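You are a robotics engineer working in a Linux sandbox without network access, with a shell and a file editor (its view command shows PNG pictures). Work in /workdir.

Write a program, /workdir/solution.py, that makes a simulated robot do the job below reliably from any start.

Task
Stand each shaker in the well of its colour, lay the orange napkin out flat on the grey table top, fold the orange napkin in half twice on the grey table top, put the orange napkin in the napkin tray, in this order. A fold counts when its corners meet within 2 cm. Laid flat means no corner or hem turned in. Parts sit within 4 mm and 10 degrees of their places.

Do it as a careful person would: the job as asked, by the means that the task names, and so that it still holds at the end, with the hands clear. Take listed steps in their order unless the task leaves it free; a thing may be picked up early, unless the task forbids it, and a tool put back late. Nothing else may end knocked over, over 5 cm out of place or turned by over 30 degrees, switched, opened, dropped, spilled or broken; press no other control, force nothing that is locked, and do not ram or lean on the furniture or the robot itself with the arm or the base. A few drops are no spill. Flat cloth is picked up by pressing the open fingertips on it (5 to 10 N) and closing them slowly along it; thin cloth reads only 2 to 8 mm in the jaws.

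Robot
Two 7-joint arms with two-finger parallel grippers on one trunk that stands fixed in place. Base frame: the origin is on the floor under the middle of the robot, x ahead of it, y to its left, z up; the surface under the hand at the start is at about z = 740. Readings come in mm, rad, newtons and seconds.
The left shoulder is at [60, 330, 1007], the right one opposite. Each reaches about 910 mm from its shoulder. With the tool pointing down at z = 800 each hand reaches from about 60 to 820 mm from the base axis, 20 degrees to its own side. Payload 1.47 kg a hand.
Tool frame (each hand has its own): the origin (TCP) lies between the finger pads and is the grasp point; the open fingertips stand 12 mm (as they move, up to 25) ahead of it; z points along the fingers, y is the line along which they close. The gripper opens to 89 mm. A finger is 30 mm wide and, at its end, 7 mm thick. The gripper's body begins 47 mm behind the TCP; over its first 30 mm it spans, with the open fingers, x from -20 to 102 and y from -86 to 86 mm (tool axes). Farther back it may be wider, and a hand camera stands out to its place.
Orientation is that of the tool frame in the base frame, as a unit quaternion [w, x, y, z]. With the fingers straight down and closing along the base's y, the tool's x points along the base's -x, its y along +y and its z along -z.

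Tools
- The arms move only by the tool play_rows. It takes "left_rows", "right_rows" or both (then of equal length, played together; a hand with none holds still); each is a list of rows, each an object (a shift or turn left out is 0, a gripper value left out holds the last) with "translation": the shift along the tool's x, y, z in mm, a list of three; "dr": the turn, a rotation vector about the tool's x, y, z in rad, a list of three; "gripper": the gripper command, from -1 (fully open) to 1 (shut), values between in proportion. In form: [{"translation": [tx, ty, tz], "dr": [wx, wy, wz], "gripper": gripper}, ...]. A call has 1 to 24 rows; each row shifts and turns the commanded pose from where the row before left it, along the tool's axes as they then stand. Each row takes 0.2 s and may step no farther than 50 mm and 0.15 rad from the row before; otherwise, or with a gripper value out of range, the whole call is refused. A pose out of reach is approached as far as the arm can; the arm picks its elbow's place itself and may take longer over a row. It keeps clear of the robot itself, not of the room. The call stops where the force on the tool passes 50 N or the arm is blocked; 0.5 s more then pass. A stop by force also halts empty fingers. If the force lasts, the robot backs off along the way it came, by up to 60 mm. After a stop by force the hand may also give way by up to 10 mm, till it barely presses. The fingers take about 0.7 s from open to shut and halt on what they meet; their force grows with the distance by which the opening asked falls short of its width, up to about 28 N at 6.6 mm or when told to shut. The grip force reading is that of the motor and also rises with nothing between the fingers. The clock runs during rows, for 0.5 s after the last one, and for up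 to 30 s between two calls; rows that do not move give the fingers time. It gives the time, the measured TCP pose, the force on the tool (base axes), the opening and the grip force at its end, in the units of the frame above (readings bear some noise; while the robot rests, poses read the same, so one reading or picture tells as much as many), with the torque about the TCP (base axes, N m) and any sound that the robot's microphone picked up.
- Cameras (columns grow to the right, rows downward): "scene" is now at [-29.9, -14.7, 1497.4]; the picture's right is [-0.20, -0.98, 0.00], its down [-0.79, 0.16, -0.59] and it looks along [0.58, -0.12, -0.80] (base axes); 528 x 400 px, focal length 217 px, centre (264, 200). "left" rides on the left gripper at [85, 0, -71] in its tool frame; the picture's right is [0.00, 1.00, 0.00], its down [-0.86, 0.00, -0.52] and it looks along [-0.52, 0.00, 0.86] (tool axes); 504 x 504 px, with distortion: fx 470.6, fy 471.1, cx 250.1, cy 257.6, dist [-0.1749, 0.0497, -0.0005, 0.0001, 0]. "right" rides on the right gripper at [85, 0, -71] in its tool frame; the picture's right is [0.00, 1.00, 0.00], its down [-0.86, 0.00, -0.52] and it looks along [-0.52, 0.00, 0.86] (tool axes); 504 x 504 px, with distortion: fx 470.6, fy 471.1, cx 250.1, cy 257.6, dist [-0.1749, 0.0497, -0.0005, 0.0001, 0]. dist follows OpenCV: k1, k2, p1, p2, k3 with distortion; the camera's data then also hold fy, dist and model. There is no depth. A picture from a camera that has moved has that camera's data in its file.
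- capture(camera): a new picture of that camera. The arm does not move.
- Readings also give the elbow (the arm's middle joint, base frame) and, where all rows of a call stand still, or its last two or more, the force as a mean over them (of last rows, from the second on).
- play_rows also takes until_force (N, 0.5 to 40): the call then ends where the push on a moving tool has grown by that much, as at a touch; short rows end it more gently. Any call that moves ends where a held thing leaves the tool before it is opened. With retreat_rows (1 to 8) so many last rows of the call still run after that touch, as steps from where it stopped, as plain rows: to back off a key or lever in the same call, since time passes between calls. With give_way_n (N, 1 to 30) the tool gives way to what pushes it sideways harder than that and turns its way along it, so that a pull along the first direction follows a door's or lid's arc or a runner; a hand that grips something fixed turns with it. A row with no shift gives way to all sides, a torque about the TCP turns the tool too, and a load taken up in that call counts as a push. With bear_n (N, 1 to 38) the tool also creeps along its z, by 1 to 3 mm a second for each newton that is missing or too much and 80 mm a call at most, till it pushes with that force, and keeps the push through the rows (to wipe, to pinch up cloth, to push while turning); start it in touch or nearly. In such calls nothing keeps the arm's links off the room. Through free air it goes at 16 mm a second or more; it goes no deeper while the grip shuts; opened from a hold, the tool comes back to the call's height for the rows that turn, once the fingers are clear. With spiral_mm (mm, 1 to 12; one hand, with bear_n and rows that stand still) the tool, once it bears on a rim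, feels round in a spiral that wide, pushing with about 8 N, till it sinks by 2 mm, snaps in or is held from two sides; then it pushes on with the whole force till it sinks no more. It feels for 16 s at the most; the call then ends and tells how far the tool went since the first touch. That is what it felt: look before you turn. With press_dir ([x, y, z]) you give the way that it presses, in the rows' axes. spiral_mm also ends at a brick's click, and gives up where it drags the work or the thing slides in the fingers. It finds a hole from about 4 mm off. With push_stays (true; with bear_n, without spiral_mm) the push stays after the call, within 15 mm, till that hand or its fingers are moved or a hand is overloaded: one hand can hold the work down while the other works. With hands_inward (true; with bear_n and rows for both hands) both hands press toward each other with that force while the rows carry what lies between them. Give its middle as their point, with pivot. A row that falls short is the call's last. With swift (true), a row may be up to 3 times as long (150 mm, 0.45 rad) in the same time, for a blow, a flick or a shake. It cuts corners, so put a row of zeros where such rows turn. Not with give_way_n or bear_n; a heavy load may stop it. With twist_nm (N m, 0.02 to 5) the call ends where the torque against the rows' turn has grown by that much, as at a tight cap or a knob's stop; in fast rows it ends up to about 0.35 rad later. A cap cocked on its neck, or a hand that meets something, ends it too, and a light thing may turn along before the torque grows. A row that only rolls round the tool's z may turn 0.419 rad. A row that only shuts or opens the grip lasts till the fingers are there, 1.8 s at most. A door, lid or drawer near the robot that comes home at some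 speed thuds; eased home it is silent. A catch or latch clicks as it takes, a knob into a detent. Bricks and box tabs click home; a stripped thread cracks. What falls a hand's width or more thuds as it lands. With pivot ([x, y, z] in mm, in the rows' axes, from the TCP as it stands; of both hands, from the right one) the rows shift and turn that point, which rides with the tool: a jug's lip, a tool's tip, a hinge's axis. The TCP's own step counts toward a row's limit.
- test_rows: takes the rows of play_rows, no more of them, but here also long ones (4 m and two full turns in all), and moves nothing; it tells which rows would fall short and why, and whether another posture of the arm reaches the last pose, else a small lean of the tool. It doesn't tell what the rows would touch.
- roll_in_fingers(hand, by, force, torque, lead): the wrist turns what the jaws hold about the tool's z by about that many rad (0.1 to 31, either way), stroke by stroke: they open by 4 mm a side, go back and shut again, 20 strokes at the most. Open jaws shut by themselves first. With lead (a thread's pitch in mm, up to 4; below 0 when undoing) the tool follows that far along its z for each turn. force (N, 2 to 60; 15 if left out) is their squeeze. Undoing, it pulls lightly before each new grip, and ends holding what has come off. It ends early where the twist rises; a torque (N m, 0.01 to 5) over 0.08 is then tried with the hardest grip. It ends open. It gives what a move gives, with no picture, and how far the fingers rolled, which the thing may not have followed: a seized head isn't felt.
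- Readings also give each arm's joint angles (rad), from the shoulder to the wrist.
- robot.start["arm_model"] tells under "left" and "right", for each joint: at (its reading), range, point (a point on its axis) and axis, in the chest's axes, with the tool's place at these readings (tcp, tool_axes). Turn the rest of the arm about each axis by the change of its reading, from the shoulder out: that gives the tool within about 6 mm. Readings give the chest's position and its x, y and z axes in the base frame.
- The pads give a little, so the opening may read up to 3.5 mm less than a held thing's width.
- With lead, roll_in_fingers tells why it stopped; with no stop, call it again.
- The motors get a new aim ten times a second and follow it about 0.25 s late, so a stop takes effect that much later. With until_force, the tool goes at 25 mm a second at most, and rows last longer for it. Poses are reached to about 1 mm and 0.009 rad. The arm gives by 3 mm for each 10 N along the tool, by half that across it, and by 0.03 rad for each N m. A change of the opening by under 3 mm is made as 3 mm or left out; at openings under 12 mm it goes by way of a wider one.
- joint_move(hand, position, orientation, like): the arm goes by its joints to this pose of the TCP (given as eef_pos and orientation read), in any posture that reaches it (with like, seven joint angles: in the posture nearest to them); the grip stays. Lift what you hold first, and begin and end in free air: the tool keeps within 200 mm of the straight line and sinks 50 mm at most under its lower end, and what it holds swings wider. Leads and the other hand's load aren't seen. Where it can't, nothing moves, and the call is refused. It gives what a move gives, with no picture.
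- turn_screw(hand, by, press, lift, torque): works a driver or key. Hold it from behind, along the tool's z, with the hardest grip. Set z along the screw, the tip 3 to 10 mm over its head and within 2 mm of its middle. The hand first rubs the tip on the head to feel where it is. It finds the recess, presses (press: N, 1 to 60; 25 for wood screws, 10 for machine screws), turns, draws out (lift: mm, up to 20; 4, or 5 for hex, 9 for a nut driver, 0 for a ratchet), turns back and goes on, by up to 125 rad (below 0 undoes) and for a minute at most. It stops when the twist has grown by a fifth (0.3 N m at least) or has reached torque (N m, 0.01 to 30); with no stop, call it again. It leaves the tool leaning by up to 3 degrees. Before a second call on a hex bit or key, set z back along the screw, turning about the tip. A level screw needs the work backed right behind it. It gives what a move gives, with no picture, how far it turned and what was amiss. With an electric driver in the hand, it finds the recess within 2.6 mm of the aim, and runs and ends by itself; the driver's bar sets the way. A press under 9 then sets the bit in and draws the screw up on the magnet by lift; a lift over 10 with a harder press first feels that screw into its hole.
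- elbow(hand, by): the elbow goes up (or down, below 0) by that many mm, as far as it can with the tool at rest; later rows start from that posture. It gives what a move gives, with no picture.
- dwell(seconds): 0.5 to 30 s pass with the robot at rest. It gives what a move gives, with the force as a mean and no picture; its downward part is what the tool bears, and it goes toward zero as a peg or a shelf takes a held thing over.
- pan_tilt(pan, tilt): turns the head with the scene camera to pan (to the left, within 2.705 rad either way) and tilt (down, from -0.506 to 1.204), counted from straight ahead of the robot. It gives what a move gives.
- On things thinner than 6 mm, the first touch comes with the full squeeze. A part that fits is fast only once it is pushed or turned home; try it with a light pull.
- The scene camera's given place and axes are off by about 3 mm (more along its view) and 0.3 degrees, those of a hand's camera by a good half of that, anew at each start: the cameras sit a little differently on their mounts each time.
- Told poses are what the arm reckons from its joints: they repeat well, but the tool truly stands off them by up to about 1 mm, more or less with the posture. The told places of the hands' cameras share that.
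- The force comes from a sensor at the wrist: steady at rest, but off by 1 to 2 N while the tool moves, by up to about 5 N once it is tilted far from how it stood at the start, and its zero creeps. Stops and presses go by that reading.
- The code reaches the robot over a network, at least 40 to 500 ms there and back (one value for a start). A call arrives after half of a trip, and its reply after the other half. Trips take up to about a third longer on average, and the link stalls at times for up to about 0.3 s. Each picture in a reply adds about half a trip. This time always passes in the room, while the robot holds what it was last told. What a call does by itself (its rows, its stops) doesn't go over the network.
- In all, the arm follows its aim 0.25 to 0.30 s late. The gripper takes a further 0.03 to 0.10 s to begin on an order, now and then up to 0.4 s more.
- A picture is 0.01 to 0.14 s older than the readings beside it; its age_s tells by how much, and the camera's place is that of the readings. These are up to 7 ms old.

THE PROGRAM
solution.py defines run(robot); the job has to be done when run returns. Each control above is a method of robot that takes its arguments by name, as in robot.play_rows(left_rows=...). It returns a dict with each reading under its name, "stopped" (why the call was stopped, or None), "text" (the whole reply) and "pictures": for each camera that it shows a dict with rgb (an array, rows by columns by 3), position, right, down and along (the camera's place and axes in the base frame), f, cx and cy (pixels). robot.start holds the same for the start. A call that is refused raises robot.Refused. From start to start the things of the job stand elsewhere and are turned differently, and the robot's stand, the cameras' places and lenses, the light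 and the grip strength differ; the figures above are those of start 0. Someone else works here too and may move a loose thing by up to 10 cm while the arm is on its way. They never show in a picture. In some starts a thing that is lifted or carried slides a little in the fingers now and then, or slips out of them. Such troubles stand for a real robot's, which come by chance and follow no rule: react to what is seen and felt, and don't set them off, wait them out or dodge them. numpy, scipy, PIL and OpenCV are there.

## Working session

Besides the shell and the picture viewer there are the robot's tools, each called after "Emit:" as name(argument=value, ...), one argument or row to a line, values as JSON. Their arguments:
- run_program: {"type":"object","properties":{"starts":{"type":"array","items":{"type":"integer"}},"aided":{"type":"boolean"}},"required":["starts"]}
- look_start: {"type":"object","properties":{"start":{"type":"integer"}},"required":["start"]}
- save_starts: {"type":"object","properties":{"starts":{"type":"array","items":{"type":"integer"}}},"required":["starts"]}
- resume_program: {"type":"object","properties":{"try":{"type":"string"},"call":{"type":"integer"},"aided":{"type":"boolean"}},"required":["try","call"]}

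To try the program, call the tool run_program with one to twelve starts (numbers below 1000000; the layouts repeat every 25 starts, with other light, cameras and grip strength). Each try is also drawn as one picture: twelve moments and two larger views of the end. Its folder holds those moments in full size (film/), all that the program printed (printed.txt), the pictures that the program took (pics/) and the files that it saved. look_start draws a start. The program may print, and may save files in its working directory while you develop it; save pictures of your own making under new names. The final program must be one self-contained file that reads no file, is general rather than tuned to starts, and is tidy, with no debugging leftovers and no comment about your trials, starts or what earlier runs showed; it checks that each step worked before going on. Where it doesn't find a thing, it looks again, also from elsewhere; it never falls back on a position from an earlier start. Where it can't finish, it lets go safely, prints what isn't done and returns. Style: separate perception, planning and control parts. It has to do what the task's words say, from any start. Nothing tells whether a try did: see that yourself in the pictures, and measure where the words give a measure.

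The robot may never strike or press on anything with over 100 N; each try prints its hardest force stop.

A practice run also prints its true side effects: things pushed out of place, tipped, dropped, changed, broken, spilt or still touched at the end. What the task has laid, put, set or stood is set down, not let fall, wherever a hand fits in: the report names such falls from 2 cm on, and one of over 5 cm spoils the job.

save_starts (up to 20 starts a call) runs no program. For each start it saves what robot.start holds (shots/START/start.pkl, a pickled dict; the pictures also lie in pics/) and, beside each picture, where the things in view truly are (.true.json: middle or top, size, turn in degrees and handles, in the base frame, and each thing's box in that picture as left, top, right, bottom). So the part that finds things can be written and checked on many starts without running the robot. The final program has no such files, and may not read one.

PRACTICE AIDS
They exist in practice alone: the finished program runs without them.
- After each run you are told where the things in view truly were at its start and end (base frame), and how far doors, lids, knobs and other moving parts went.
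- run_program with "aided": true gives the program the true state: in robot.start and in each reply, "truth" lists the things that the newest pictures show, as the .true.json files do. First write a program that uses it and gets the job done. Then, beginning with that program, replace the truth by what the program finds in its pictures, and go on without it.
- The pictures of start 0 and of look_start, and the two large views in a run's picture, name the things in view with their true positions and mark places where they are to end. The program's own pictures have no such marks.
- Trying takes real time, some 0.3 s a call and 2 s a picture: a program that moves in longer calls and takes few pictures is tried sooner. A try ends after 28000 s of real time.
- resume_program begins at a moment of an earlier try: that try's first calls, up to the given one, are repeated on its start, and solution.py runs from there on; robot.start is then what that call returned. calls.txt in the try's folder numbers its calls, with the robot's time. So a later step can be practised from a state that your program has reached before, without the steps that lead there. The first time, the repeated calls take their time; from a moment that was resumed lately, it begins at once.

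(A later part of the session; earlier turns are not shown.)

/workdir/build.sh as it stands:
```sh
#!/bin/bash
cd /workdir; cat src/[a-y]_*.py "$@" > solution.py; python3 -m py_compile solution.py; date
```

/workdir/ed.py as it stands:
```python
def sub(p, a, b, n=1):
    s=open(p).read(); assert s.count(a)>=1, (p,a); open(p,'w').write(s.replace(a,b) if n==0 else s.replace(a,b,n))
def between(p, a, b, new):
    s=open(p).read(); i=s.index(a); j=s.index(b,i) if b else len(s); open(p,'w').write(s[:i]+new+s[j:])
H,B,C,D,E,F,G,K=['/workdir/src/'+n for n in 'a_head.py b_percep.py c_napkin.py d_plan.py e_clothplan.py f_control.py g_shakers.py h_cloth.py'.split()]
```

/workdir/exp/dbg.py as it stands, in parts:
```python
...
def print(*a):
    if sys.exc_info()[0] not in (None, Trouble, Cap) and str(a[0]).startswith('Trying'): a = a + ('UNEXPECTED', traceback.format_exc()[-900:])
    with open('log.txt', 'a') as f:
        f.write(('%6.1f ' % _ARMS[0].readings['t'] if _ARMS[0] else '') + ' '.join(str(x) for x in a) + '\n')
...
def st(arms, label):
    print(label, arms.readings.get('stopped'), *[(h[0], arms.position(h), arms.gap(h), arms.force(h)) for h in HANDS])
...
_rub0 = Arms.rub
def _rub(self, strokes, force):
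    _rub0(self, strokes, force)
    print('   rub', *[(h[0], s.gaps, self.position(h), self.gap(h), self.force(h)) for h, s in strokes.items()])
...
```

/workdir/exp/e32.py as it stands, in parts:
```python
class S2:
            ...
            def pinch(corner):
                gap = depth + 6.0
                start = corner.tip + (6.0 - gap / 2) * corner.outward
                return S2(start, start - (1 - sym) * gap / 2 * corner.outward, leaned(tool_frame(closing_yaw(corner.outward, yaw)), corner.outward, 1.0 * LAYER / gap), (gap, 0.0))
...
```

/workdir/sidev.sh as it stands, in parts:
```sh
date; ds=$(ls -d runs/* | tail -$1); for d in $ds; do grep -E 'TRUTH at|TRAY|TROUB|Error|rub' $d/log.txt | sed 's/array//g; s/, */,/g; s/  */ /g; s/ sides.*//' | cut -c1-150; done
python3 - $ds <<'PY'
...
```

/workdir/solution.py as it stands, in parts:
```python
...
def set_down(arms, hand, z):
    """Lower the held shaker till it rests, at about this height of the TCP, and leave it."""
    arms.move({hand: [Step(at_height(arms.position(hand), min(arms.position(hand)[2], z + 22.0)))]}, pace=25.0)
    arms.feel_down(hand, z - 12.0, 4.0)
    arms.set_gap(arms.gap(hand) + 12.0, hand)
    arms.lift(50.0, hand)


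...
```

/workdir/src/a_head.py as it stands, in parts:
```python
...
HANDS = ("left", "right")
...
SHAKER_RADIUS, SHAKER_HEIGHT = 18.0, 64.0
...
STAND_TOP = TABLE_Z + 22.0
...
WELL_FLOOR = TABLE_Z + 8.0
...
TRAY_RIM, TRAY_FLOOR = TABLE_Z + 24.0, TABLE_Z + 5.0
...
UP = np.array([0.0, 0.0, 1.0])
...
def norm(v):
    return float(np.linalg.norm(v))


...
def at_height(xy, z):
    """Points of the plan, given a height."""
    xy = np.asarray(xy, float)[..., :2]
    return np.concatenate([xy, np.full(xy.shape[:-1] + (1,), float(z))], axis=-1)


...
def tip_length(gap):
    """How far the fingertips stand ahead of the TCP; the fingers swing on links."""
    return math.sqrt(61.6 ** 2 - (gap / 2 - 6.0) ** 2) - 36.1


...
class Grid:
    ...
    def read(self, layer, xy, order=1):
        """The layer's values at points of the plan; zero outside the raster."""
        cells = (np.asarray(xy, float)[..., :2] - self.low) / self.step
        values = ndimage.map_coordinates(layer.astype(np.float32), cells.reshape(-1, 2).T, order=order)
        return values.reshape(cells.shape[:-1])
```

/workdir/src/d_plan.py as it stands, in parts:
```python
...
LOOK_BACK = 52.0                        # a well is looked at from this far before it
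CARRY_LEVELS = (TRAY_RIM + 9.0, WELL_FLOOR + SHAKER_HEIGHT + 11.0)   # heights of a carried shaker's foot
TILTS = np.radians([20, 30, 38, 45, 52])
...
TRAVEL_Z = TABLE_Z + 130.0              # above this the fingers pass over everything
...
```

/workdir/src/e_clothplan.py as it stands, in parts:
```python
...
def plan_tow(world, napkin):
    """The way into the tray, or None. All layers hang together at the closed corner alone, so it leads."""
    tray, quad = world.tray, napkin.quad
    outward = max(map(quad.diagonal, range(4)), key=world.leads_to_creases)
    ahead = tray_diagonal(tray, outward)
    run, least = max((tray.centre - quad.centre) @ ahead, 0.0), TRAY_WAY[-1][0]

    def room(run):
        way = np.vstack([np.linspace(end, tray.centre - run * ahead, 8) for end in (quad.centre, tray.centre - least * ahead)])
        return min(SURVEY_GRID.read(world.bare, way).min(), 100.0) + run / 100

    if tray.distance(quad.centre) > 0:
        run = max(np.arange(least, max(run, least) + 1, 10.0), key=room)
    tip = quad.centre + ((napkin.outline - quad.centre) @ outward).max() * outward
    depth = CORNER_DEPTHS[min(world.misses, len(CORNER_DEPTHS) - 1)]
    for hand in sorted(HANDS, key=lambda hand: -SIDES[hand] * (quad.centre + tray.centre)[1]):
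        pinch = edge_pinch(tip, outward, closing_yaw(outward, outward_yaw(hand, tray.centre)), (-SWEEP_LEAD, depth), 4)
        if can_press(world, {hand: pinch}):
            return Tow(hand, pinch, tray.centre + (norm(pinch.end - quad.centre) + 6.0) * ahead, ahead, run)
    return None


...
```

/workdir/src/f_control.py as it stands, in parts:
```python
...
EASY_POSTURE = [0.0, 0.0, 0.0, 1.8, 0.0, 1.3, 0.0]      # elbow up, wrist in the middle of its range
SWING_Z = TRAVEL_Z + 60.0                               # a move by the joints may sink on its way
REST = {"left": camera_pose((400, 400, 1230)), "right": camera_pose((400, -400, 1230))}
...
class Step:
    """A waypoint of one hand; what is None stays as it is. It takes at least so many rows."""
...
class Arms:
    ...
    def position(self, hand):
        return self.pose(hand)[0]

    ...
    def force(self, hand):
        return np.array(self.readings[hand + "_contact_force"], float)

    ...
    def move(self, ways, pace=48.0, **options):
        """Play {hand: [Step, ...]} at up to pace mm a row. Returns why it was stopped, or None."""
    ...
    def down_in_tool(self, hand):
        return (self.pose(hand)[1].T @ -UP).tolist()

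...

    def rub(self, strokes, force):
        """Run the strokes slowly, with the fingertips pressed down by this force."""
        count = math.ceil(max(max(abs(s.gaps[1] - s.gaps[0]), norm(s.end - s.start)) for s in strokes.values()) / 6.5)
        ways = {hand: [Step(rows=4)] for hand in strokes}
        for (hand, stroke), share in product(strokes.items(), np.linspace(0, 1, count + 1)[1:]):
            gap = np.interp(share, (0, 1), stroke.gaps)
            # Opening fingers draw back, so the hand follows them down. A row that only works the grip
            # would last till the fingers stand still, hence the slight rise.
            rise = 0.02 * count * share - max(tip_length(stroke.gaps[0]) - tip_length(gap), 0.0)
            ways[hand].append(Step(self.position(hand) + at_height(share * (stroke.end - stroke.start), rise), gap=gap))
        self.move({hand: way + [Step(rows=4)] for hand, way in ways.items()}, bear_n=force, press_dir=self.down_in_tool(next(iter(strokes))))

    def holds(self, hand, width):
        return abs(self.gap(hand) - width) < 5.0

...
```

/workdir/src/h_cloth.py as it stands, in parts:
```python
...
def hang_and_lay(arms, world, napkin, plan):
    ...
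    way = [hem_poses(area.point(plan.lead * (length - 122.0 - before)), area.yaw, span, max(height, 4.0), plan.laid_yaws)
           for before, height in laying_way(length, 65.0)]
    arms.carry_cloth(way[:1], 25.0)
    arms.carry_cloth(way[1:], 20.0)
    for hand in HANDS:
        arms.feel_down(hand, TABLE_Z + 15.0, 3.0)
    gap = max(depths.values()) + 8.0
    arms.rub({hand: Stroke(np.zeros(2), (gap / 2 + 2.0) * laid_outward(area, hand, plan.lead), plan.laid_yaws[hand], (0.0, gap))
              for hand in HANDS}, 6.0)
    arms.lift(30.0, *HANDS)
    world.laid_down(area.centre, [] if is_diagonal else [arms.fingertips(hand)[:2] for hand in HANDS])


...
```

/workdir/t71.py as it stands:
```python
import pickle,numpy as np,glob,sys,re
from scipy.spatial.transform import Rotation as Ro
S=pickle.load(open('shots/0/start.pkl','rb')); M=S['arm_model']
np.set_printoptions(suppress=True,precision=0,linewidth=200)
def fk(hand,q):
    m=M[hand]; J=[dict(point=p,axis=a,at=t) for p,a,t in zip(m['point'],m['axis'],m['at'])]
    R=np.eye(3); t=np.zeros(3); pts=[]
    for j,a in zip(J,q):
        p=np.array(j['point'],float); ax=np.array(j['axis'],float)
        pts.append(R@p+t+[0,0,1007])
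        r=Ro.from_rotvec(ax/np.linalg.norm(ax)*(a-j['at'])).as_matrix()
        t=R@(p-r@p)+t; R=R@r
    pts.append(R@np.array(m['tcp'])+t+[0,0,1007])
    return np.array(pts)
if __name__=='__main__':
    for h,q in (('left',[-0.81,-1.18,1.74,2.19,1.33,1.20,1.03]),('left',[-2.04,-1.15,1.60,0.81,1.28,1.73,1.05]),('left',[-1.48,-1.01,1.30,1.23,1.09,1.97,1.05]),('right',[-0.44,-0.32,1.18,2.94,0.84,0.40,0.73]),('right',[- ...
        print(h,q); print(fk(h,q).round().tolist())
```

```bash
cd /workdir; cat > t72.py <<'EOF'
from t71 import *
rows=[]
for d in sorted(glob.glob('runs/07[1-9]_*')+glob.glob('runs/08*')):
    try: f=open(d+'/joints.txt')
    except: continue
    for l in f:
        v=re.findall(r'-?\d+\.?\d*',l[49:])
        if len(v)!=20 or 'rub<' not in l: continue
        v=np.array(v,float)
        for h,q,s,pos in (('left',v[:7],1,v[7:10]),('right',v[10:17],-1,v[17:20])):
            if pos[2]>800: continue
            p=fk(h,q); rows.append((d[5:],l[:32].replace('move<rub<',''),h[0],p[3].round().astype(int).tolist(),pos.astype(int).tolist(),q.tolist(),np.hypot(p[3][0]+150,p[3][1])))
print(len(rows))
print('mast'); 
for r in sorted(rows,key=lambda r:r[-1])[:14]: print(*r[:-1],int(r[-1]))
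print('q4')
for r in sorted(rows,key=lambda r:-r[5][3]-0.35*abs(r[5][4]))[:30]: print(*r[:-1])
EOF
python3 t72.py
```

```text
614
mast
078_start57  890.1 take_corner      l [-70, 73, 1082] [325, -81, 767] [-0.92, -1.29, 1.7, 2.08, 1.4, 1.3, 0.84] 108
081_start87  300.8 hang_and_lay     l [-92, 96, 1110] [292, -65, 766] [-0.81, -1.18, 1.74, 2.19, 1.33, 1.2, 1.03] 112
078_start54  863.2 take_corner      l [-61, 72, 1091] [324, -99, 767] [-0.95, -1.25, 1.74, 2.02, 1.36, 1.26, 1.19] 113
081_start87  271.0 take_corner      l [-50, 58, 1058] [292, -256, 772] [-1.01, -1.36, 1.77, 1.85, 1.98, 1.31, 0.71] 115
078_start56  681.7 take_corner      l [-67, 82, 1111] [334, -28, 766] [-0.91, -1.18, 1.72, 2.23, 1.36, 1.19, 0.75] 116
078_start59  579.5 take_corner      l [-45, 59, 1073] [374, 14, 767] [-1.02, -1.33, 1.65, 2.22, 1.43, 1.36, 0.85] 120
078_start56  716.3 take_corner      l [-64, 94, 1139] [333, -25, 775] [-0.89, -1.08, 1.71, 2.34, 1.51, 1.15, 0.59] 127
078_start56  697.7 take_corner      l [-64, 94, 1139] [333, -24, 774] [-0.89, -1.08, 1.7, 2.35, 1.51, 1.15, 0.59] 127
078_start56  703.6 take_corner      l [-64, 94, 1139] [334, -23, 774] [-0.89, -1.08, 1.7, 2.35, 1.51, 1.15, 0.59] 127
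078_start59  598.0 take_corner      l [-39, 64, 1096] [374, 17, 774] [-1.03, -1.25, 1.64, 2.3, 1.53, 1.36, 0.73] 128
078_start55  997.6 take_corner      l [-69, 101, 1147] [316, -4, 766] [-0.86, -1.04, 1.75, 2.33, 1.27, 1.09, 0.79] 129
078_start57  446.1 take_corner      r [-97, -120, 1148] [296, -33, 766] [-0.73, -1.05, 1.68, 2.48, 1.31, 1.08, 1.7] 131
078_start55 1001.6 take_corner      l [-82, 113, 1154] [300, 14, 765] [-0.79, -1.02, 1.72, 2.41, 1.28, 1.07, 0.77] 132
078_start57  779.6 make_fold        r [-28, -54, 1076] [375, -169, 766] [-1.08, -1.33, 1.59, 2.54, 1.45, 1.36, 1.16] 133
q4
081_start88  194.7 take_corner      r [-140, -501, 1147] [245, -386, 766] [0.51, -1.11, -1.37, 3.11, -1.33, 1.1, 0.74]
078_start66  240.7 hang_and_lay     r [101, -509, 1242] [282, -219, 764] [-1.63, 0.68, 1.78, 2.95, -1.18, 0.72, 2.05]
078_start52  220.8 take_corner      r [-31, -380, 1286] [263, -411, 766] [0.13, -0.46, -0.79, 3.09, -0.69, 0.48, 0.45]
081_start87  271.0 take_corner      r [8, -263, 1292] [256, -413, 766] [-0.65, -0.44, 0.43, 3.15, 0.48, 0.41, 0.63]
078_start66  208.6 take_corner      r [4, -263, 1291] [259, -397, 766] [-0.61, -0.45, 0.45, 3.14, 0.5, 0.45, -0.41]
081_start87  300.8 hang_and_lay     r [-1, -275, 1293] [283, -309, 765] [-0.34, -0.4, 0.65, 3.09, 0.59, 0.44, 0.51]
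081_start94  212.7 take_corner      r [20, -261, 1294] [278, -383, 766] [-0.66, -0.4, 0.61, 3.09, 0.58, 0.44, -0.16]
078_start57  193.0 take_corner      r [-19, -394, 1287] [276, -418, 767] [0.26, -0.43, -0.9, 3.04, -0.7, 0.49, 0.15]
078_start55  785.5 hang_and_lay     r [0, -292, 1296] [267, -220, 761] [-0.04, -0.34, 0.74, 3.06, 0.63, 0.39, 0.87]
081_start86  227.7 take_corner      r [35, -258, 1295] [275, -410, 766] [-0.81, -0.38, 0.64, 3.07, 0.6, 0.44, -0.28]
078_start55  506.4 hang_and_lay     r [0, -291, 1296] [267, -218, 761] [-0.05, -0.34, 0.75, 3.05, 0.65, 0.4, 0.84]
081_start90  255.2 take_corner      r [38, -257, 1295] [271, -420, 765] [-0.86, -0.38, 0.64, 3.07, 0.59, 0.44, -0.39]
078_start57  905.2 take_corner      r [-11, -307, 1295] [262, -216, 766] [0.1, -0.38, 0.61, 3.08, 0.56, 0.41, 1.11]
078_start54  194.8 take_corner      r [-16, -398, 1286] [278, -429, 767] [0.29, -0.42, -0.98, 3.01, -0.74, 0.5, 0.01]
081_start94  245.0 hang_and_lay     r [81, -419, 1290] [287, -217, 764] [-1.86, 0.36, 2.09, 2.98, -0.81, 0.45, 1.8]
081_start87  352.0 touch_up         r [17, -285, 1298] [281, -300, 757] [-0.3, -0.33, 0.62, 3.08, 0.5, 0.39, 0.67]
081_start90  287.6 hang_and_lay     r [5, -276, 1295] [280, -206, 763] [-0.2, -0.33, 0.92, 3.0, 0.72, 0.41, 0.81]
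078_start59  625.8 hang_and_lay     r [-3, -257, 1289] [291, -195, 768] [-0.35, -0.37, 1.1, 2.95, 0.86, 0.45, 0.72]
078_start55  267.4 hang_and_lay     r [6, -271, 1294] [284, -205, 764] [-0.26, -0.33, 0.98, 2.99, 0.74, 0.41, 0.8]
078_start53  197.8 take_corner      r [3, -383, 1294] [288, -383, 766] [0.29, -0.37, -0.73, 3.05, -0.56, 0.44, 0.24]
078_start57  682.1 hang_and_lay     r [-8, -257, 1287] [274, -172, 764] [-0.31, -0.37, 1.18, 2.94, 0.86, 0.46, 0.83]
081_start92  194.9 take_corner      r [0, -384, 1293] [287, -408, 767] [0.25, -0.37, -0.8, 3.03, -0.6, 0.45, 0.3]
078_start59  783.1 hang_and_lay     r [4, -266, 1292] [286, -203, 764] [-0.3, -0.34, 1.03, 2.97, 0.77, 0.42, 0.78]
081_start86  257.2 hang_and_lay     r [5, -265, 1292] [286, -204, 764] [-0.31, -0.34, 1.04, 2.97, 0.76, 0.43, 0.78]
078_start56  536.4 hang_and_lay     r [12, -272, 1295] [283, -205, 762] [-0.27, -0.31, 0.98, 2.98, 0.73, 0.4, 0.81]
078_start55  232.7 take_corner      r [56, -255, 1295] [296, -405, 766] [-0.97, -0.34, 0.84, 3.0, 0.67, 0.45, -0.38]
078_start55  858.0 hang_and_lay     r [13, -283, 1297] [275, -208, 761] [-0.14, -0.3, 0.85, 3.01, 0.64, 0.4, 0.87]
081_start95  375.2 hang_and_lay     r [15, -255, 1291] [295, -196, 761] [-0.44, -0.32, 1.18, 2.94, 0.84, 0.4, 0.73]
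078_start56  740.9 hang_and_lay     r [5, -265, 1292] [282, -202, 762] [-0.31, -0.34, 1.04, 2.97, 0.74, 0.43, 0.82]
078_start54  542.8 hang_and_lay     r [11, -263, 1293] [288, -201, 762] [-0.35, -0.32, 1.08, 2.96, 0.76, 0.41, 0.79]
```

```bash
cd /workdir; sed -n 136,310p src/d_plan.py
```

```text
def free_spots(world, near):
    """Bare places within easy reach of both hands, the nearest first."""
    spots = Grid((440, -180), (680, 180), 30.0).xy.reshape(-1, 2)
    spots = [spot for spot in spots[SURVEY_GRID.read(world.bare, spots) > 45.0]
             if norm(spot - world.napkin) > 170.0 and world.clearance(at_height(spot, TABLE_Z)) > 50.0]
    return sorted(spots, key=lambda spot: norm(spot - near))


# ---- standing shakers --------------------------------------------------------------------------------

def best_yaw(world, hand, cap, tilt, gap, skip):
    """The cheapest way to have the fingers round a shaker with its cap here: (cost, yaw)."""
    outward = outward_yaw(hand, cap)
    return min((pose_cost(world, hand, cap - GRASP_DEPTH * UP, tool_frame(yaw, tilt), gap, skip, LOOK_RISE), yaw)
               for yaw in outward + np.radians(np.arange(-70, 71, 10)))


@dataclass
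class Transfer:
    """How one hand takes a standing shaker and sets it down."""
    cost: float
    hand: str
    tilt: float
    pick_yaw: float
    place_yaw: float
    target: np.ndarray      # where its cap is to be


def plan_transfer(world, colour, target):
    """The best transfer of a standing shaker to where its cap shall be, or None."""
    best = None
    for hand, tilt in product(HANDS, TILTS):
        pick_cost, pick_yaw = best_yaw(world, hand, world.standing[colour], tilt, PICK_GAP, (colour,))
        place_cost, place_yaw = best_yaw(world, hand, target, tilt, RELEASE_GAP, (colour,))
        crossing = max(0.0, -SIDES[hand] * (world.standing[colour][1] + target[1]) / 2)
        cost = pick_cost + place_cost + 1.5 * tilt ** 2 + crossing / 100.0
        if cost < (best.cost if best else math.inf):
            best = Transfer(cost, hand, float(tilt), pick_yaw, place_yaw, target)
    return best


def plan_aside(world, colour):
    """A transfer of a standing shaker to a free spot of the table, or None."""
    spots = free_spots(world, world.standing[colour][:2])[:3]
    return next(filter(None, (plan_transfer(world, colour, at_height(spot, TABLE_Z + SHAKER_HEIGHT)) for spot in spots)), None)


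def seated_cap(stand, colour):
    return at_height(well_of(stand, colour), WELL_FLOOR + SHAKER_HEIGHT)


def well_in_reach(stand, colour, margin=16.0):
    cap = seated_cap(stand, colour)
    return any(reach_margin(hand, cap - GRASP_DEPTH * UP, tool_frame(outward_yaw(hand, cap), TILTS[-1])) > margin
               for hand in HANDS)


def plan_carry(world, colour, start, plan):
    """The lowest free way for a held shaker, as tool poses; the last but one is where its well is looked at."""
    before = plan.target[:2] - LOOK_BACK * heading(plan.place_yaw)
    side = left_of(unit(before - start[:2]))
    yaws = (plan.pick_yaw, (plan.pick_yaw + plan.place_yaw) / 2, plan.place_yaw, plan.place_yaw)
    ways = [[(at_height(xy, level + SHAKER_HEIGHT - GRASP_DEPTH), tool_frame(yaw, plan.tilt)) for xy, yaw in
             zip((start, (start[:2] + before) / 2 + bend * side, before, plan.target), yaws)]
            for level in CARRY_LEVELS for bend in (0, 40, -40, 80, -80)]
    load = shaker_points((GRASP_DEPTH - SHAKER_HEIGHT / 2) * UP, UP) @ tool_frame(0.0, plan.tilt)
    return next((way for way in ways if is_free(world, colour, way, load, 2 * SHAKER_RADIUS, 8.0)), ways[5])


# ---- lying shakers -----------------------------------------------------------------------------------

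@dataclass
class Carry:
    """How one hand takes a lying shaker: the first pose is the grasp, the last that at which it is set down."""
    hand: str
    width: float            # of the shaker between the fingers
    poses: list


def grasp_cost(world, colour, hand, position, frame, width):
    """How awkward a grasp of a lying shaker is; infinite if it cannot be made."""
    if abs(wrap(azimuth(frame[:, 0]) - outward_yaw(hand, position))) > 2.6 or reach_margin(hand, position, frame) < 20.0:
        return math.inf
    return pose_cost(world, hand, position, frame, min(width + 24.0, WIDE_GAP), (colour,), TRAVEL_Z - position[2])


def lying_carries(world, colour, shaker, hand, grasp, width, tilts, end_height):
    """Free carries from this grasp, each with its spot and its turn; the tool goes from the first tilt to the second."""
    position, frame = grasp
    swing = wrap(azimuth(frame[:, 0]) - outward_yaw(hand, position))
    centre = at_height(shaker.centre, shaker.top - SHAKER_RADIUS)
    offset = (centre - position) @ frame
    load = (shaker_points(centre, at_height(heading(shaker.yaw), 0.0)) - position) @ frame
    for level, spot, aside in product((TABLE_Z + 62.0, TABLE_Z + 125.0), free_spots(world, EASY_SPOT)[:12], (0.0, 0.6, -0.6)):
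        yaw = outward_yaw(hand, spot) + aside
        stops = [(at_height(shaker.centre, level), frame),
                 (at_height((shaker.centre + spot) / 2, level), tool_frame(yaw + (swing - aside) / 2, tilts[0] / 2)),
                 (at_height(spot, level), tool_frame(yaw)),
                 (at_height(spot, TABLE_Z + 62.0), tool_frame(yaw, tilts[1])),
                 (at_height(spot, TABLE_Z + end_height), tool_frame(yaw, tilts[1]))]
        poses = [(place - axes @ offset, axes) for place, axes in stops]
        if is_free(world, colour, poses[::-1], load, width, 5.0):
            yield Carry(hand, width, [grasp] + poses), spot, yaw - azimuth(frame[:, 0])


def cap_grasps(world, colour, shaker):
    """The hands that can take a lying shaker from its cap's side, the better first: (cost, hand, grasp)."""
    grasp = at_height(shaker.point(12.0), shaker.top - 4.0), tool_frame(shaker.yaw, LYING_TILT)
    costs = sorted((grasp_cost(world, colour, hand, *grasp, 2 * SHAKER_RADIUS), hand) for hand in HANDS)
    return [(cost, hand, grasp) for cost, hand in costs if cost < math.inf]


def plan_stand_up(world, colour, shaker):
    """The carry that turns a lying shaker upright, or None."""
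    return next((carry for _, hand, grasp in cap_grasps(world, colour, shaker) for carry, _, _ in lying_carries(
        world, colour, shaker, hand, grasp, 2 * SHAKER_RADIUS, (LYING_TILT, LYING_TILT + math.pi / 2), SHAKER_HEIGHT / 2)), None)


def plan_relay(world, colour):
    """The carry that takes a lying shaker across or by its ends, and lays it where it can be turned upright; or None."""
    shaker, grasps = world.lying[colour], []
    for tilt, quarter, hand in product((0.0, 0.35, 0.7), range(4), HANDS):
        frame = tool_frame(shaker.yaw + quarter * math.pi / 2, tilt)
        width = SHAKER_HEIGHT if quarter % 2 else 2 * SHAKER_RADIUS
        grasp = at_height(shaker.centre, shaker.top - SHAKER_RADIUS) - (11.0 + 5.0 * tilt) * frame[:, 2], frame
        cost = grasp_cost(world, colour, hand, *grasp, width) + 2.0 * tilt + quarter % 2 + world.chance.uniform(0.0, 1.0)
        if cost < math.inf:
            grasps.append((cost, hand, grasp, width, (tilt, tilt)))
    for _, *grasp in sorted(grasps, key=lambda option: option[0]):
        for carry, spot, turn in lying_carries(world, colour, shaker, *grasp, SHAKER_RADIUS):
            laid = Slab(spot, shaker.yaw + turn, shaker.size, TABLE_Z + 2 * SHAKER_RADIUS)
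            if any(cost < 2.2 for cost, _, _ in cap_grasps(world, colour, laid)):
                return carry
    return None


# ---- stand -------------------------------------------------------------------------------------------

def stand_and_load(world):
    return ("stand", *(colour for colour, cap in world.standing.items() if world.stand.distance(cap) < 0))


def stand_has_room(world, shift, turn):
    outline = np.vstack([world.stand.moved(share * shift, share * turn).outline() for share in (0.33, 0.66, 1.0)])
    fresh = outline[world.stand.distance(outline) > 20.0]
    return (world.clearance(at_height(outline, TABLE_Z), stand_and_load(world)) > 8.0
            and np.all(SURVEY_GRID.read(world.bare, fresh) > 0.0))


def plan_stand_grip(world, shift, turn):
    """The hand and its two poses that slide the stand by its near end, or None."""
    stand = world.stand
    flip = math.pi * (heading(stand.yaw) @ stand.centre < 0)
    options = []
    for hand, tilt in product(HANDS, TILTS):
        height = TABLE_Z + 4.0 + tip_length(STAND_SIZE[1]) * math.cos(tilt) + 16.0 * math.sin(tilt)
        start, end = ((at_height(slab.centre - (STAND_SIZE[0] / 2 - 12.0) * heading(slab.yaw + flip), height),
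                       tool_frame(slab.yaw + flip, tilt)) for slab in (stand, stand.moved(shift, turn)))
        cost = pose_cost(world, hand, *start, WIDE_GAP, ("stand",), LOOK_RISE)
        cost += pose_cost(world, hand, *end, WIDE_GAP, stand_and_load(world), LOOK_RISE)
        options.append((cost, hand, start, end))
    cost, *grip = min(options, key=lambda option: option[0])
    return grip if cost < math.inf else None


def plan_stand_shift(world):
    """The least (shift, turn) of the stand that brings its empty wells within reach, or None."""
    empty = [colour for colour in COLOURS if not world.is_home(colour)]
    shifts = product(Grid((-120, -100), (20, 100), 10.0).xy.reshape(-1, 2), np.radians(np.arange(-24, 25, 4)))
    for shift, turn in sorted(shifts, key=lambda pair: norm(pair[0]) + 100 * abs(pair[1])):
        moved = world.stand.moved(shift, turn)
        if (all(well_in_reach(moved, colour, 26.0) for colour in empty) and stand_has_room(world, shift, turn)
                and plan_stand_grip(world, shift, turn)):
            return shift, float(turn)
    return None
```

```bash
cd /workdir; for s in 95 94 92 93; do echo "== $s"; grep -v -E "n0[0-9]+l?r?c\.png|  carry |= plan_|without_cam|find_tray|hem_cross|SWING" runs/081_start$s/log.txt | sed 's/array//g; s/, */,/g; s/  */ /g; s/ mid \[.*//' | cut -c1-170 | awk -v s=$s '(s==95 && $1<150) || (s==94 && $1>440) || (s==92 && $1>530) || (s==93 && $1>500)'; done
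```

```text
== 95
 15.8 = survey []
 15.8 > bring_home call 11 ['red']
 33.4 STOPPED stopped in row 7 (right hand): the held thing left the tool; the commanded pose is now the measured one
 33.4 Trying again: the red shaker has left the fingers
 52.1 = survey []
 52.1 > bring_home call 35 ['red']
 81.0 > bring_home call 52 ['yellow']
 106.7 > bring_home call 69 ['green']
 131.6 > bring_home call 86 ['black']
 142.3 Trying again: the black shaker is not in the fingers
== 94
 445.2 rub ('l',(12.0,37.0),([361.4,31.6,767.5]),37.4,([ 0.7,-0.5,5.6]))
 448.4 rub ('l',(37.0,12.0),([361.4,20.6,768.4]),11.9,([1. ,1.1,5.7]))
 451.6 rub ('l',(12.0,37.0),([361.1,32. ,767.5]),37.4,([ 0.5,-0.8,6.1]))
 460.9 n0460.png area 0.256 len [139.6 137.2 136.3 136. ] gaps [3.8 2.5 1.4 4.3] dents [0.8 1. 0.7 1.7] rum 229
 460.9 TRUTH [[328,48,742],[329,54,742],[330,47,751],[329,43,741]] 0.27 758.0 sides [6,11,11,5] diag 9 11
 460.9 > put_in_tray call 241 []
 472.8 rub ('r',(33.0,0.0),([454.7,-60.2,766.6]),0.0,([ 1.1,-1.3,7.6]))
 476.4 rub ('r',(0.0,33.0),([465.1,-70.6,765.7]),33.2,([-1.2,-0.3,3.7]))
 476.4 Trying again: the fingers get no hold on the folded napkin
 487.6 n0487.png area 0.257 len [144. 135. 134.7 137.1] gaps [4.6 2.6 3.2 2.3] dents [1. 0.8 0.8 1.2] rum 320
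 487.6 TRUTH [[326,39,742],[328,42,743],[328,33,752],[327,34,741]] 0.27 755.0 sides [4,13,11,5] diag 12 8
 487.6 > put_in_tray call 256 []
 500.2 rub ('r',(37.0,0.0),([455.4,-57.5,766.6]),2.8,([ 0.2,-1. ,9.4]))
 508.4 = trailing_angle 0.24377088580265616
 508.4 TRUTH tow [ 475. -253.8] [[362,-166,742],[363,-162,742],[360,-173,751],[362,-171,741]] 0.24 798.0 sides [4,15,10,5] diag 12 9
 508.4 true angle 0.14
 511.4 = trailing_angle 0.2517679294125186
 511.4 TRUTH tow [ 519.1 -297.8] [[398,-212,742],[399,-209,741],[396,-220,750],[399,-217,741]] 0.24 804.0 sides [3,15,10,5] diag 11 8
 511.4 true angle 0.18
 514.5 = trailing_angle 0.18202911080940343
 514.5 TRUTH tow [ 561. -339.5] [[443,-242,742],[441,-238,741],[437,-248,747],[444,-247,741]] 0.23 803.0 sides [5,12,9,5] diag 10 9
 514.5 true angle 0.11
 528.1 n0528.png area 0.258 len [148.5 138.6 128.4 139.4] gaps [3.7 7.6 3.3 4.4] dents [1.4 1.7 2.1 1.4] rum 155
 528.1 TRUTH [[522,-309,746],[520,-306,747],[518,-312,756],[522,-315,746]] 0.26 770.0 sides [4,11,11,6] diag 11 9
 543.2 = survey []
== 92
 537.6 rub ('l',(12.0,37.0),([352.5,46.3,767.1]),37.6,([-0.7,-1. ,6.6]))
 540.6 rub ('l',(37.0,12.0),([352. ,34.9,768.1]),11.6,([ 0.3,-0.4,5.2]))
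 543.7 rub ('l',(12.0,37.0),([352.8,47.4,767.2]),37.6,([-0.1,-0.2,5.1]))
 555.6 n0555.png area 0.256 len [138.8 136.9 137.8 135.8] gaps [4. 2.3 1.2 2. ] dents [1.1 0.8 0.7 1. ] rum 67
 555.6 TRUTH [[324,65,741],[321,69,742],[325,73,743],[327,67,751]] 0.26 753.0 sides [5,6,10,11] diag 8 11
 555.6 > put_in_tray call 312 []
 569.4 rub ('r',(33.0,0.0),([444.3,-48. ,768.5]),1.3,([ 0.8,-0.7,8.9]))
 572.8 rub ('r',(0.0,33.0),([452.8,-59.6,767.6]),33.3,([-1. ,1.7,3.9]))
 572.8 Trying again: the fingers get no hold on the folded napkin
 584.2 n0584.png area 0.254 len [140.9 133.9 132.9 140.2] gaps [4.9 2.9 2.5 2.2] dents [1. 0.8 1.4 1. ] rum 186
 584.2 TRUTH [[323,69,741],[320,72,741],[326,76,743],[328,69,751]] 0.27 754.0 sides [4,7,11,11] diag 8 13
 584.2 > put_in_tray call 329 []
 598.2 rub ('r',(37.0,0.0),([435.5,-38.2,768. ]),5.3,([ 1.3,-0.6,8.9]))
 604.9 = trailing_angle 0.33497430124977257
 604.9 TRUTH tow [ 532.8 -219. ] [[412,-163,741],[407,-159,741],[411,-154,743],[414,-160,750]] 0.23 799.0 sides [6,7,10,10] diag 9 11
 604.9 true angle 0.38
 607.6 = trailing_angle 0.21025350682049426
 607.6 TRUTH tow [ 573.9 -265.2] [[460,-189,741],[456,-185,741],[460,-180,743],[463,-186,750]] 0.22 804.0 sides [6,7,10,10] diag 9 11
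 607.6 true angle 0.22
 610.6 = trailing_angle 0.0200121120846255
 610.6 TRUTH tow [ 614.9 -309.4] [[512,-210,741],[509,-208,741],[514,-204,742],[517,-205,752]] 0.22 803.0 sides [4,6,10,13] diag 6 14
 610.6 true angle 0.04
 622.5 n0622.png area 0.264 len [140.4 134.6 134. 150.5] gaps [7.2 3.4 2.6 4. ] dents [1.5 1.2 2.7 2.2] rum 314
 622.5 TRUTH [[587,-275,746],[587,-269,746],[596,-265,748],[601,-269,755]] 0.27 762.0 sides [6,10,9,18] diag 14 17
 633.1 = survey []
== 93
 510.8 n0510.png area 0.257 len [139.9 139.9 136.7 135.6] gaps [2.8 3.7 2.5 7.5] dents [1. 0.7 1.4 2.4] rum 808
 510.8 TRUTH [[435,254,742],[432,260,750],[437,256,757],[437,247,741]] 0.27 773.0 sides [10,9,18,7] diag 15 17
 510.8 > press_hem call 272 []
 521.9 rub ('l',(12.0,37.0),([464. ,233. ,767.6]),37.1,([ 0.2,-1.4,6.1]))
 525.1 rub ('l',(37.0,12.0),([463.6,222.1,768.1]),8.2,([1.1,0.1,5.1]))
 528.2 rub ('l',(12.0,37.0),([463.9,232.7,767.5]),37.7,([ 0.2,-1.9,5.7]))
 543.1 n0543.png area 0.260 len [142.1 140.5 137.1 135. ] gaps [4.3 3.6 2.4 5.5] dents [0.7 0.7 2.5 2.8] rum 319
 543.1 TRUTH [[435,253,741],[430,259,743],[434,249,750],[436,245,741]] 0.27 768.0 sides [8,13,10,8] diag 10 15
 543.1 > put_in_tray call 289 []
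 555.1 rub ('l',(33.0,0.0),([557.7,138.7,769.1]),4.4,([ 1.3,-1.9,8.6]))
 562.3 = trailing_angle 0.4341858895105126
 562.3 TRUTH tow [577.7 -60.4] [[443,2,742],[439,-1,743],[444,-10,751],[446,-5,741]] 0.24 798.0 sides [5,13,11,8] diag 15 8
 562.3 true angle 0.39
 565.8 = trailing_angle 0.25748102881209833
 565.8 TRUTH tow [ 621.8 -104.1] [[485,-24,742],[481,-27,743],[486,-35,750],[488,-31,741]] 0.23 803.0 sides [5,12,10,8] diag 14 8
 565.8 true angle 0.29
 568.9 = trailing_angle 0.05964593628334125
 568.9 TRUTH tow [ 665. -145.9] [[545,-34,742],[543,-34,742],[544,-43,747],[547,-42,741]] 0.23 805.0 sides [2,10,7,8] diag 10 9
 568.9 true angle 0.06
 574.1 SHORT ['left hand out of reach,approached as far as the arm can: row 1 (row 1: the arm is stretched; short by 7.0 mm and 0.0 rad)']
 574.1 left [0.7,1.55,-0.09,0.36,0.13,0.54,0.68] [ 725.8 -211.1 775.9] z [0.49,-0.4,-0.77] margin 0
 587.0 n0587.png area 0.259 len [140.9 139.9 133. 138.9] gaps [3.6 5.1 1.7 1. ] dents [1.6 1.5 0.9 3.9] rum 212
 587.0 TRUTH [[621,-94,746],[624,-96,747],[626,-102,756],[616,-103,746]] 0.26 766.0 sides [4,11,14,10] diag 14 11
 599.2 = survey []
```

```bash
cd /workdir; cp -r src src_bak13; cat > e1.py <<'EOF'
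from ed import *
between(F, '    def rub(self', '    def holds(self', '''    def rub(self, strokes, force, bearing=True):
        """Run the strokes slowly, with the fingertips pressed down by this force.

        Without bearing, the arm's give makes the force: less evenly, but the arm then steers clear of the robot's body.
        """
        count = math.ceil(max(max(abs(s.gaps[1] - s.gaps[0]), norm(s.end - s.start)) for s in strokes.values()) / 6.5)
        starts = {hand: self.position(hand) - (0.0 if bearing else ARM_GIVE * force) * UP for hand in strokes}
        ways = {hand: [Step(start, rows=4)] for hand, start in starts.items()}
        for (hand, stroke), share in product(strokes.items(), np.linspace(0, 1, count + 1)[1:]):
            gap = np.interp(share, (0, 1), stroke.gaps)
            # Opening fingers draw back, so the hand follows them down. A row that only works the grip
            # would last till the fingers stand still, hence the slight rise.
            rise = 0.02 * count * share - max(tip_length(stroke.gaps[0]) - tip_length(gap), 0.0)
            ways[hand].append(Step(starts[hand] + at_height(share * (stroke.end - stroke.start), rise), gap=gap))
        options = {"bear_n": force, "press_dir": self.down_in_tool(next(iter(strokes)))} if bearing else {}
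        self.move({hand: way + [Step(rows=4)] for hand, way in ways.items()}, **options)

''')
sub(F, 'SWING_Z = TRAVEL_Z + 60.0  ', 'ARM_GIVE = 0.3                                          # mm for each N along the tool\nSWING_Z = TRAVEL_Z + 60.0  ')
sub(K, '              for hand in HANDS}, 6.0)', '              for hand in HANDS}, 6.0, bearing=False)')
sub(D, "CARRY_LEVELS = (TRAY_RIM + 9.0, WELL_FLOOR + SHAKER_HEIGHT + 11.0)   # heights of a carried shaker's foot",
       "CARRY_LEVELS = (STAND_TOP + 26.0, WELL_FLOOR + SHAKER_HEIGHT + 20.0)   # of a carried shaker's foot, which may slide down")
sub(E, 'norm(pinch.end - quad.centre) + 6.0)', 'norm(pinch.end - quad.centre) + 10.0)')
EOF
python3 e1.py; python3 - <<'EOF'
s=open('/workdir/exp/dbg.py').read()
s=s.replace("def _rub(self, strokes, force):\n    _rub0(self, strokes, force)","def _rub(self, strokes, force, **k):\n    if k: st(self, '   before release')\n    _rub0(self, strokes, force, **k)")
open('/workdir/exp/dbg.py','w').write(s)
EOF
grep -n "def measure_cap" -A32 src/b_percep.py; grep -n "def measure_ring" -A28 src/b_percep.py
```

```text
145:def measure_cap(picture, near, within):
146-    """A cap's centre in space from a close picture; its range follows from the size of the hole pattern."""
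147-    caps = find_caps(picture, Grid.around(near, within + 12, 0.5), near[2], 0.45)
148-    if not caps:
149-        return None
150-    _, centre, turn = caps[0]
151-    holes = []
152-    for hole in centre + cap_holes(turn):
153-        for _ in range(3):
154-            patch = Grid.around(hole, 2.6, 0.2)
155-            grey = picture.top_view(patch, near[2])[0].mean(-1)
156-            weight = np.maximum(0.75 * np.percentile(grey, 70) + 0.25 * grey.min() - grey, 0) + 1e-9
157-            hole = (patch.xy * weight[..., None]).sum((0, 1)) / weight.sum()
158-        holes.append(hole)
159-    centre = np.mean(holes, axis=0)
160-    size = np.linalg.norm(holes[1:] - centre, axis=1).mean() / CAP_HOLE_CIRCLE
161-    return picture.place + (at_height(centre, near[2]) - picture.place) / size
162-
163-
164-def body_colours(picture, cap, others):
165-    """The mean colour of the side that an upright shaker turns to the camera, and the weight of that view."""
166-    toward = picture.place - cap
167-    slant = norm(toward[:2]) / norm(toward)
168-    rim = np.array([cap[:2] + SHAKER_RADIUS * heading(azimuth(toward) + a) for a in np.linspace(-0.5, 0.5, 5)])
169-    points = np.array([at_height(rim, cap[2] - depth) for depth in np.linspace(21, 41, 6)])
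170-    colours, seen = picture.sample(points)
171-    for other in others:
172-        for z in np.linspace(cap[2] - 41, other[2], 6):
173-            crossing = picture.slide(points, z)[..., :2]
174-            seen &= (np.linalg.norm(crossing - other[:2], axis=-1) > SHAKER_RADIUS + 3) | (points[..., 2] > z)
175-    if seen.mean() < 0.3 or slant < 0.25:
176-        return np.ones(3), 0.0
177-    return np.median(colours[seen], axis=0), seen.mean() * slant ** 2
305:def measure_ring(picture, near, colour):
306-    """The centre of a well's ring from its outer edge, or None if too little of that is in view."""
307-    angles = np.linspace(0, 2 * math.pi, 90, endpoint=False)
308-    rays = np.stack([np.cos(angles), np.sin(angles)], -1)
309-    contrast = unit(np.subtract(PAINT["wood"], PAINT[colour]) - 0.5 * np.mean(np.subtract(PAINT["wood"], PAINT[colour])))
310-    centre = np.array(near[:2], float)
311-    for spread in (4.5, 2.5, 1.5):
312-        radii = RING_RADIUS + np.arange(-spread - 1, spread + 1.01, 0.25)
313-        colours, seen = picture.sample(at_height(centre + rays[:, None] * radii[:, None], STAND_TOP))
314-        slope = ndimage.gaussian_filter1d(colours @ contrast, 2.0, axis=1, order=1)[:, 4:-4]
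315-        edge, strength = radii[4:-4][slope.argmax(1)], slope.max(1)
316-        usable = seen.all(1) & (strength > 0.3 * np.percentile(strength, 80))
317-        terms = np.column_stack([rays, np.ones(len(rays))])
318-        fit = np.zeros(3)
319-        for scale in (spread, spread / 2, spread / 4, 0.4):
320-            weight = usable / (1 + ((edge - RING_RADIUS - terms @ fit) / scale) ** 2)
321-            fit = np.linalg.lstsq(np.vstack([terms * weight[:, None], [0, 0, 3.0]]),
322-                                  np.append((edge - RING_RADIUS) * weight, 0), rcond=None)[0]
323-        centre += fit[:2]
324-    agreeing = usable & (np.abs(edge - RING_RADIUS - terms @ fit) < 0.6)
325-    return centre if agreeing.mean() > 0.4 and abs(fit[2]) < 1.2 else None
326-
327-
328-def find_tray(pictures, table):
329-    """The tray, known as a wooden square with a rim that stands on the grey table and may hold the napkin; or None."""
330-    grid = SURVEY_GRID
331-    colours, seen = mosaic(pictures, grid, TRAY_RIM)
332-    wood = wood_mask(colours)
333-    for mask in (wood, wood | orange_mask(colours)):
```

```bash
cd /workdir; cat > e1.py <<'EOF'
from ed import *
sub(G, 'z + 22.0)))]}', 'z + 32.0)))]}')
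sub(G, 'shaker has left the fingers', 'shaker has slipped in the fingers')
EOF
python3 e1.py; ./build.sh; python3 - <<'EOF'
import ast,re,collections
s=open('/workdir/solution.py').read(); t=ast.parse(s)
words=collections.Counter(re.findall(r'[A-Za-z_]\w*',s))
names=set()
for n in ast.walk(t):
    if isinstance(n,(ast.FunctionDef,ast.ClassDef)): names.add(n.name)
    elif isinstance(n,ast.Name) and isinstance(n.ctx,ast.Store): names.add(n.id)
    elif isinstance(n,ast.Attribute) and isinstance(n.ctx,ast.Store): names.add(n.attr)
    elif isinstance(n,ast.alias): names.add((n.asname or n.name).split('.')[0])
print([n for n in names if words[n]<2])
for f in ast.walk(t):
    if isinstance(f,ast.FunctionDef):
        used={n.id for n in ast.walk(f) if isinstance(n,ast.Name) and isinstance(n.ctx,ast.Load)}
        st={n.id for n in ast.walk(f) if isinstance(n,ast.Name) and isinstance(n.ctx,ast.Store)}|{a.arg for a in f.args.args}
        u=st-used-{'_','self'}
        if u: print(f.name,u)
print(len(s.split('\n')), max(map(len,s.split('\n'))), sum(len(l)>130 for l in s.split('\n')))
EOF
sed -n 1,144p src/b_percep.py
```

```text
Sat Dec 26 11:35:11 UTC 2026
['WELL_RADIUS']
free_hands {'world'}
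2477 158 24
# ======================================================================================================
# Perception
# ======================================================================================================

SURVEY_GRID = Grid((130, -700), (1120, 560), 2.0)
HUE_BANDS = {"red": (-20, 10), "yellow": (40, 62), "green": (80, 150), "blue": (198, 240)}
PAINT = {"red": (0.62, 0.20, 0.17), "yellow": (0.76, 0.62, 0.20), "green": (0.27, 0.45, 0.23),
         "black": (0.20, 0.20, 0.20), "blue": (0.21, 0.36, 0.58), "wood": (0.62, 0.43, 0.25)}
FILLING_TINTS = {"red": (0.39, -0.16, -0.23), "yellow": (0.27, 0.10, -0.37), "green": (-0.05, 0.15, -0.10),
                 "black": (0.02, 0.0, -0.02), "blue": (-0.18, -0.02, 0.20)}     # logarithms of the colours, less their mean


class Picture:
    """A camera's picture with its geometry; a hand's own fingers are masked."""

    def __init__(self, data, tool=None, gap=FULL_GAP):
        self.rgb = np.asarray(data["rgb"], np.float32) / 255.0
        self.place = np.array(data["position"], float)
        self.axes = np.array([data["right"], data["down"], data["along"]], float)
        self.focal = np.array([data["f"], data.get("fy", data["f"])], float)
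        self.centre = np.array([data["cx"], data["cy"]], float)
        self.lens = np.array(data.get("dist", np.zeros(5)), float)
        self.clear = np.ones(self.rgb.shape[:2], np.uint8)
        if tool is not None:
            self._mask_fingers(*tool, gap)

    def _mask_fingers(self, position, frame, gap):
        for low, high in gripper_boxes(gap)[:6]:
            corners = np.array(np.meshgrid(*zip(low - 1.0, high + 1.0))).reshape(3, -1).T
            pixels = self.project(position + corners @ frame.T)
            cv2.fillConvexPoly(self.clear, cv2.convexHull(pixels.astype(np.int32)), 0)

    def project(self, points):
        local = (np.asarray(points, float) - self.place) @ self.axes.T
        x, y = np.moveaxis(np.clip(local[..., :2] / np.maximum(local[..., 2:], 1.0), -3, 3), -1, 0)
        k1, k2, p1, p2, k3 = self.lens
        r2 = x * x + y * y
        gain = 1 + r2 * (k1 + r2 * (k2 + r2 * k3))
        bent = np.stack([x * gain + 2 * p1 * x * y + p2 * (r2 + 2 * x * x),
                         y * gain + p1 * (r2 + 2 * y * y) + 2 * p2 * x * y], -1)
        return bent * self.focal + self.centre

    def sample(self, points):
        """The colours at an array of points (rows by columns by 3), and where they are in view."""
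        pixels = self.project(points).astype(np.float32)
        colours = cv2.remap(self.rgb, pixels, None, cv2.INTER_LINEAR, borderMode=cv2.BORDER_REPLICATE)
        return colours, cv2.remap(self.clear, pixels, None, cv2.INTER_NEAREST) > 0

    def top_view(self, grid, z):
        return self.sample(at_height(grid.xy, z))

    def slide(self, point, z):
        """The point at height z on the same line of sight."""
        ray = np.asarray(point) - self.place
        return self.place + ray * ((z - self.place[2]) / ray[..., 2:])

    def seen_from(self, origin, axes):
        """The same picture, with its geometry given in another frame; axes holds that frame's axes as rows."""
        other = copy.copy(self)
        other.place, other.axes = axes @ (self.place - origin), self.axes @ axes.T
        return other

    def table_tint(self):
        """The colour that the grey table shows in this picture, with brightness 1."""
        colours, seen = self.top_view(Grid((340, -380), (900, 340), 8.0), TABLE_Z)
        colours = colours[seen]
        _, saturation, value = hsv(colours)
        tint = np.median(colours[(saturation < 0.33) & (value > 0.2) & (value < 0.97)], axis=0)
        return tint / tint.mean()


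def hsv(colours):
    """Hue (degrees, -60 to 300), saturation and value."""
    colours = np.asarray(colours, np.float32)
    converted = cv2.cvtColor(colours.reshape(-1, 1, 3), cv2.COLOR_RGB2HSV).reshape(colours.shape)
    return (converted[..., 0] + 60) % 360 - 60, converted[..., 1], converted[..., 2]


def paint_mask(colours, name):
    hue, saturation, value = hsv(colours)
    low, high = HUE_BANDS[name]
    return (hue > low) & (hue < high) & (saturation > 0.3) & (value > 0.08)


def wood_mask(colours):
    hue, saturation, _ = hsv(colours)
    return (hue > 24) & (hue < 42) & (saturation > 0.25)


def orange_mask(colours):
    """Where a top view shows the napkin's colour; wood in its shadow is a few degrees of hue away, glare shifts it."""
    hue, saturation, value = hsv(colours)
    vivid = (hue > 6) & (saturation > 0.42) & (value > 0.06)
    body = ndimage.binary_erosion(vivid & (hue < 25), iterations=6)
    return vivid & (hue < np.where(value > 0.92, 32.0, np.median(hue[body]) + 3.6 if body.any() else 25.0))


def mosaic(pictures, grid, z):
    """A top view from several pictures; each cell comes from the camera most nearly above it."""
    colours = np.zeros(grid.shape + (3,), np.float32)
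    best = np.full(grid.shape, np.inf)
    for picture in pictures:
        view, seen = picture.top_view(grid, z)
        slant = np.linalg.norm(grid.xy - picture.place[:2], axis=-1) / (picture.place[2] - z)
        better = seen & (slant < best)
        colours[better], best[better] = view[better], slant[better]
    return colours, np.isfinite(best)


def peak_offset(score, row, column):
    """The offset of a peak from its cell, by a parabola along each axis."""
    if not (0 < row < score.shape[0] - 1 and 0 < column < score.shape[1] - 1):
        return np.zeros(2)
    before = np.array([score[row - 1, column], score[row, column - 1]])
    after = np.array([score[row + 1, column], score[row, column + 1]])
    return 0.5 * (after - before) / np.maximum(2 * score[row, column] - before - after, 1e-6)


# ---- shakers -----------------------------------------------------------------------------------------

def cap_holes(turn):
    return np.array([np.zeros(2)] + [CAP_HOLE_CIRCLE * heading(turn + k * math.pi / 3) for k in range(6)])


def find_caps(picture, grid, z, threshold=0.6):
    """Upright caps at about height z, known by their seven holes: a list of (score, centre, turn)."""
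    colours, seen = picture.top_view(grid, z)
    blur = max(0.9, 1.1 * (picture.place[2] - z) / picture.focal[0])
    grey = np.log(colours.mean(-1) + 0.05)
    grey -= cv2.GaussianBlur(grey, (0, 0), 3.0 / grid.step)
    half = int(round(9.8 / grid.step))
    patch = Grid.around((0, 0), half * grid.step, grid.step).xy
    turns = np.arange(8) * math.pi / 24
    scores = []
    for turn in turns:
        spots = np.exp(-((patch[:, :, None] - cap_holes(turn)) ** 2).sum(-1) / (2 * blur ** 2)).sum(-1)
        scores.append(np.pad(cv2.matchTemplate(grey, -spots.astype(np.float32), cv2.TM_CCOEFF_NORMED), half))
    score = np.max(scores, axis=0) * (ndimage.distance_transform_edt(seen) * grid.step > CAP_HOLE_CIRCLE + 1)
    peaks = (score > threshold) & (score == ndimage.maximum_filter(score, int(24 / grid.step)))
    return sorted(((float(score[r, c]), grid.place((r, c) + peak_offset(score, r, c)),
                    turns[np.argmax([s[r, c] for s in scores])]) for r, c in np.argwhere(peaks)),
                  key=lambda cap: -cap[0])
```

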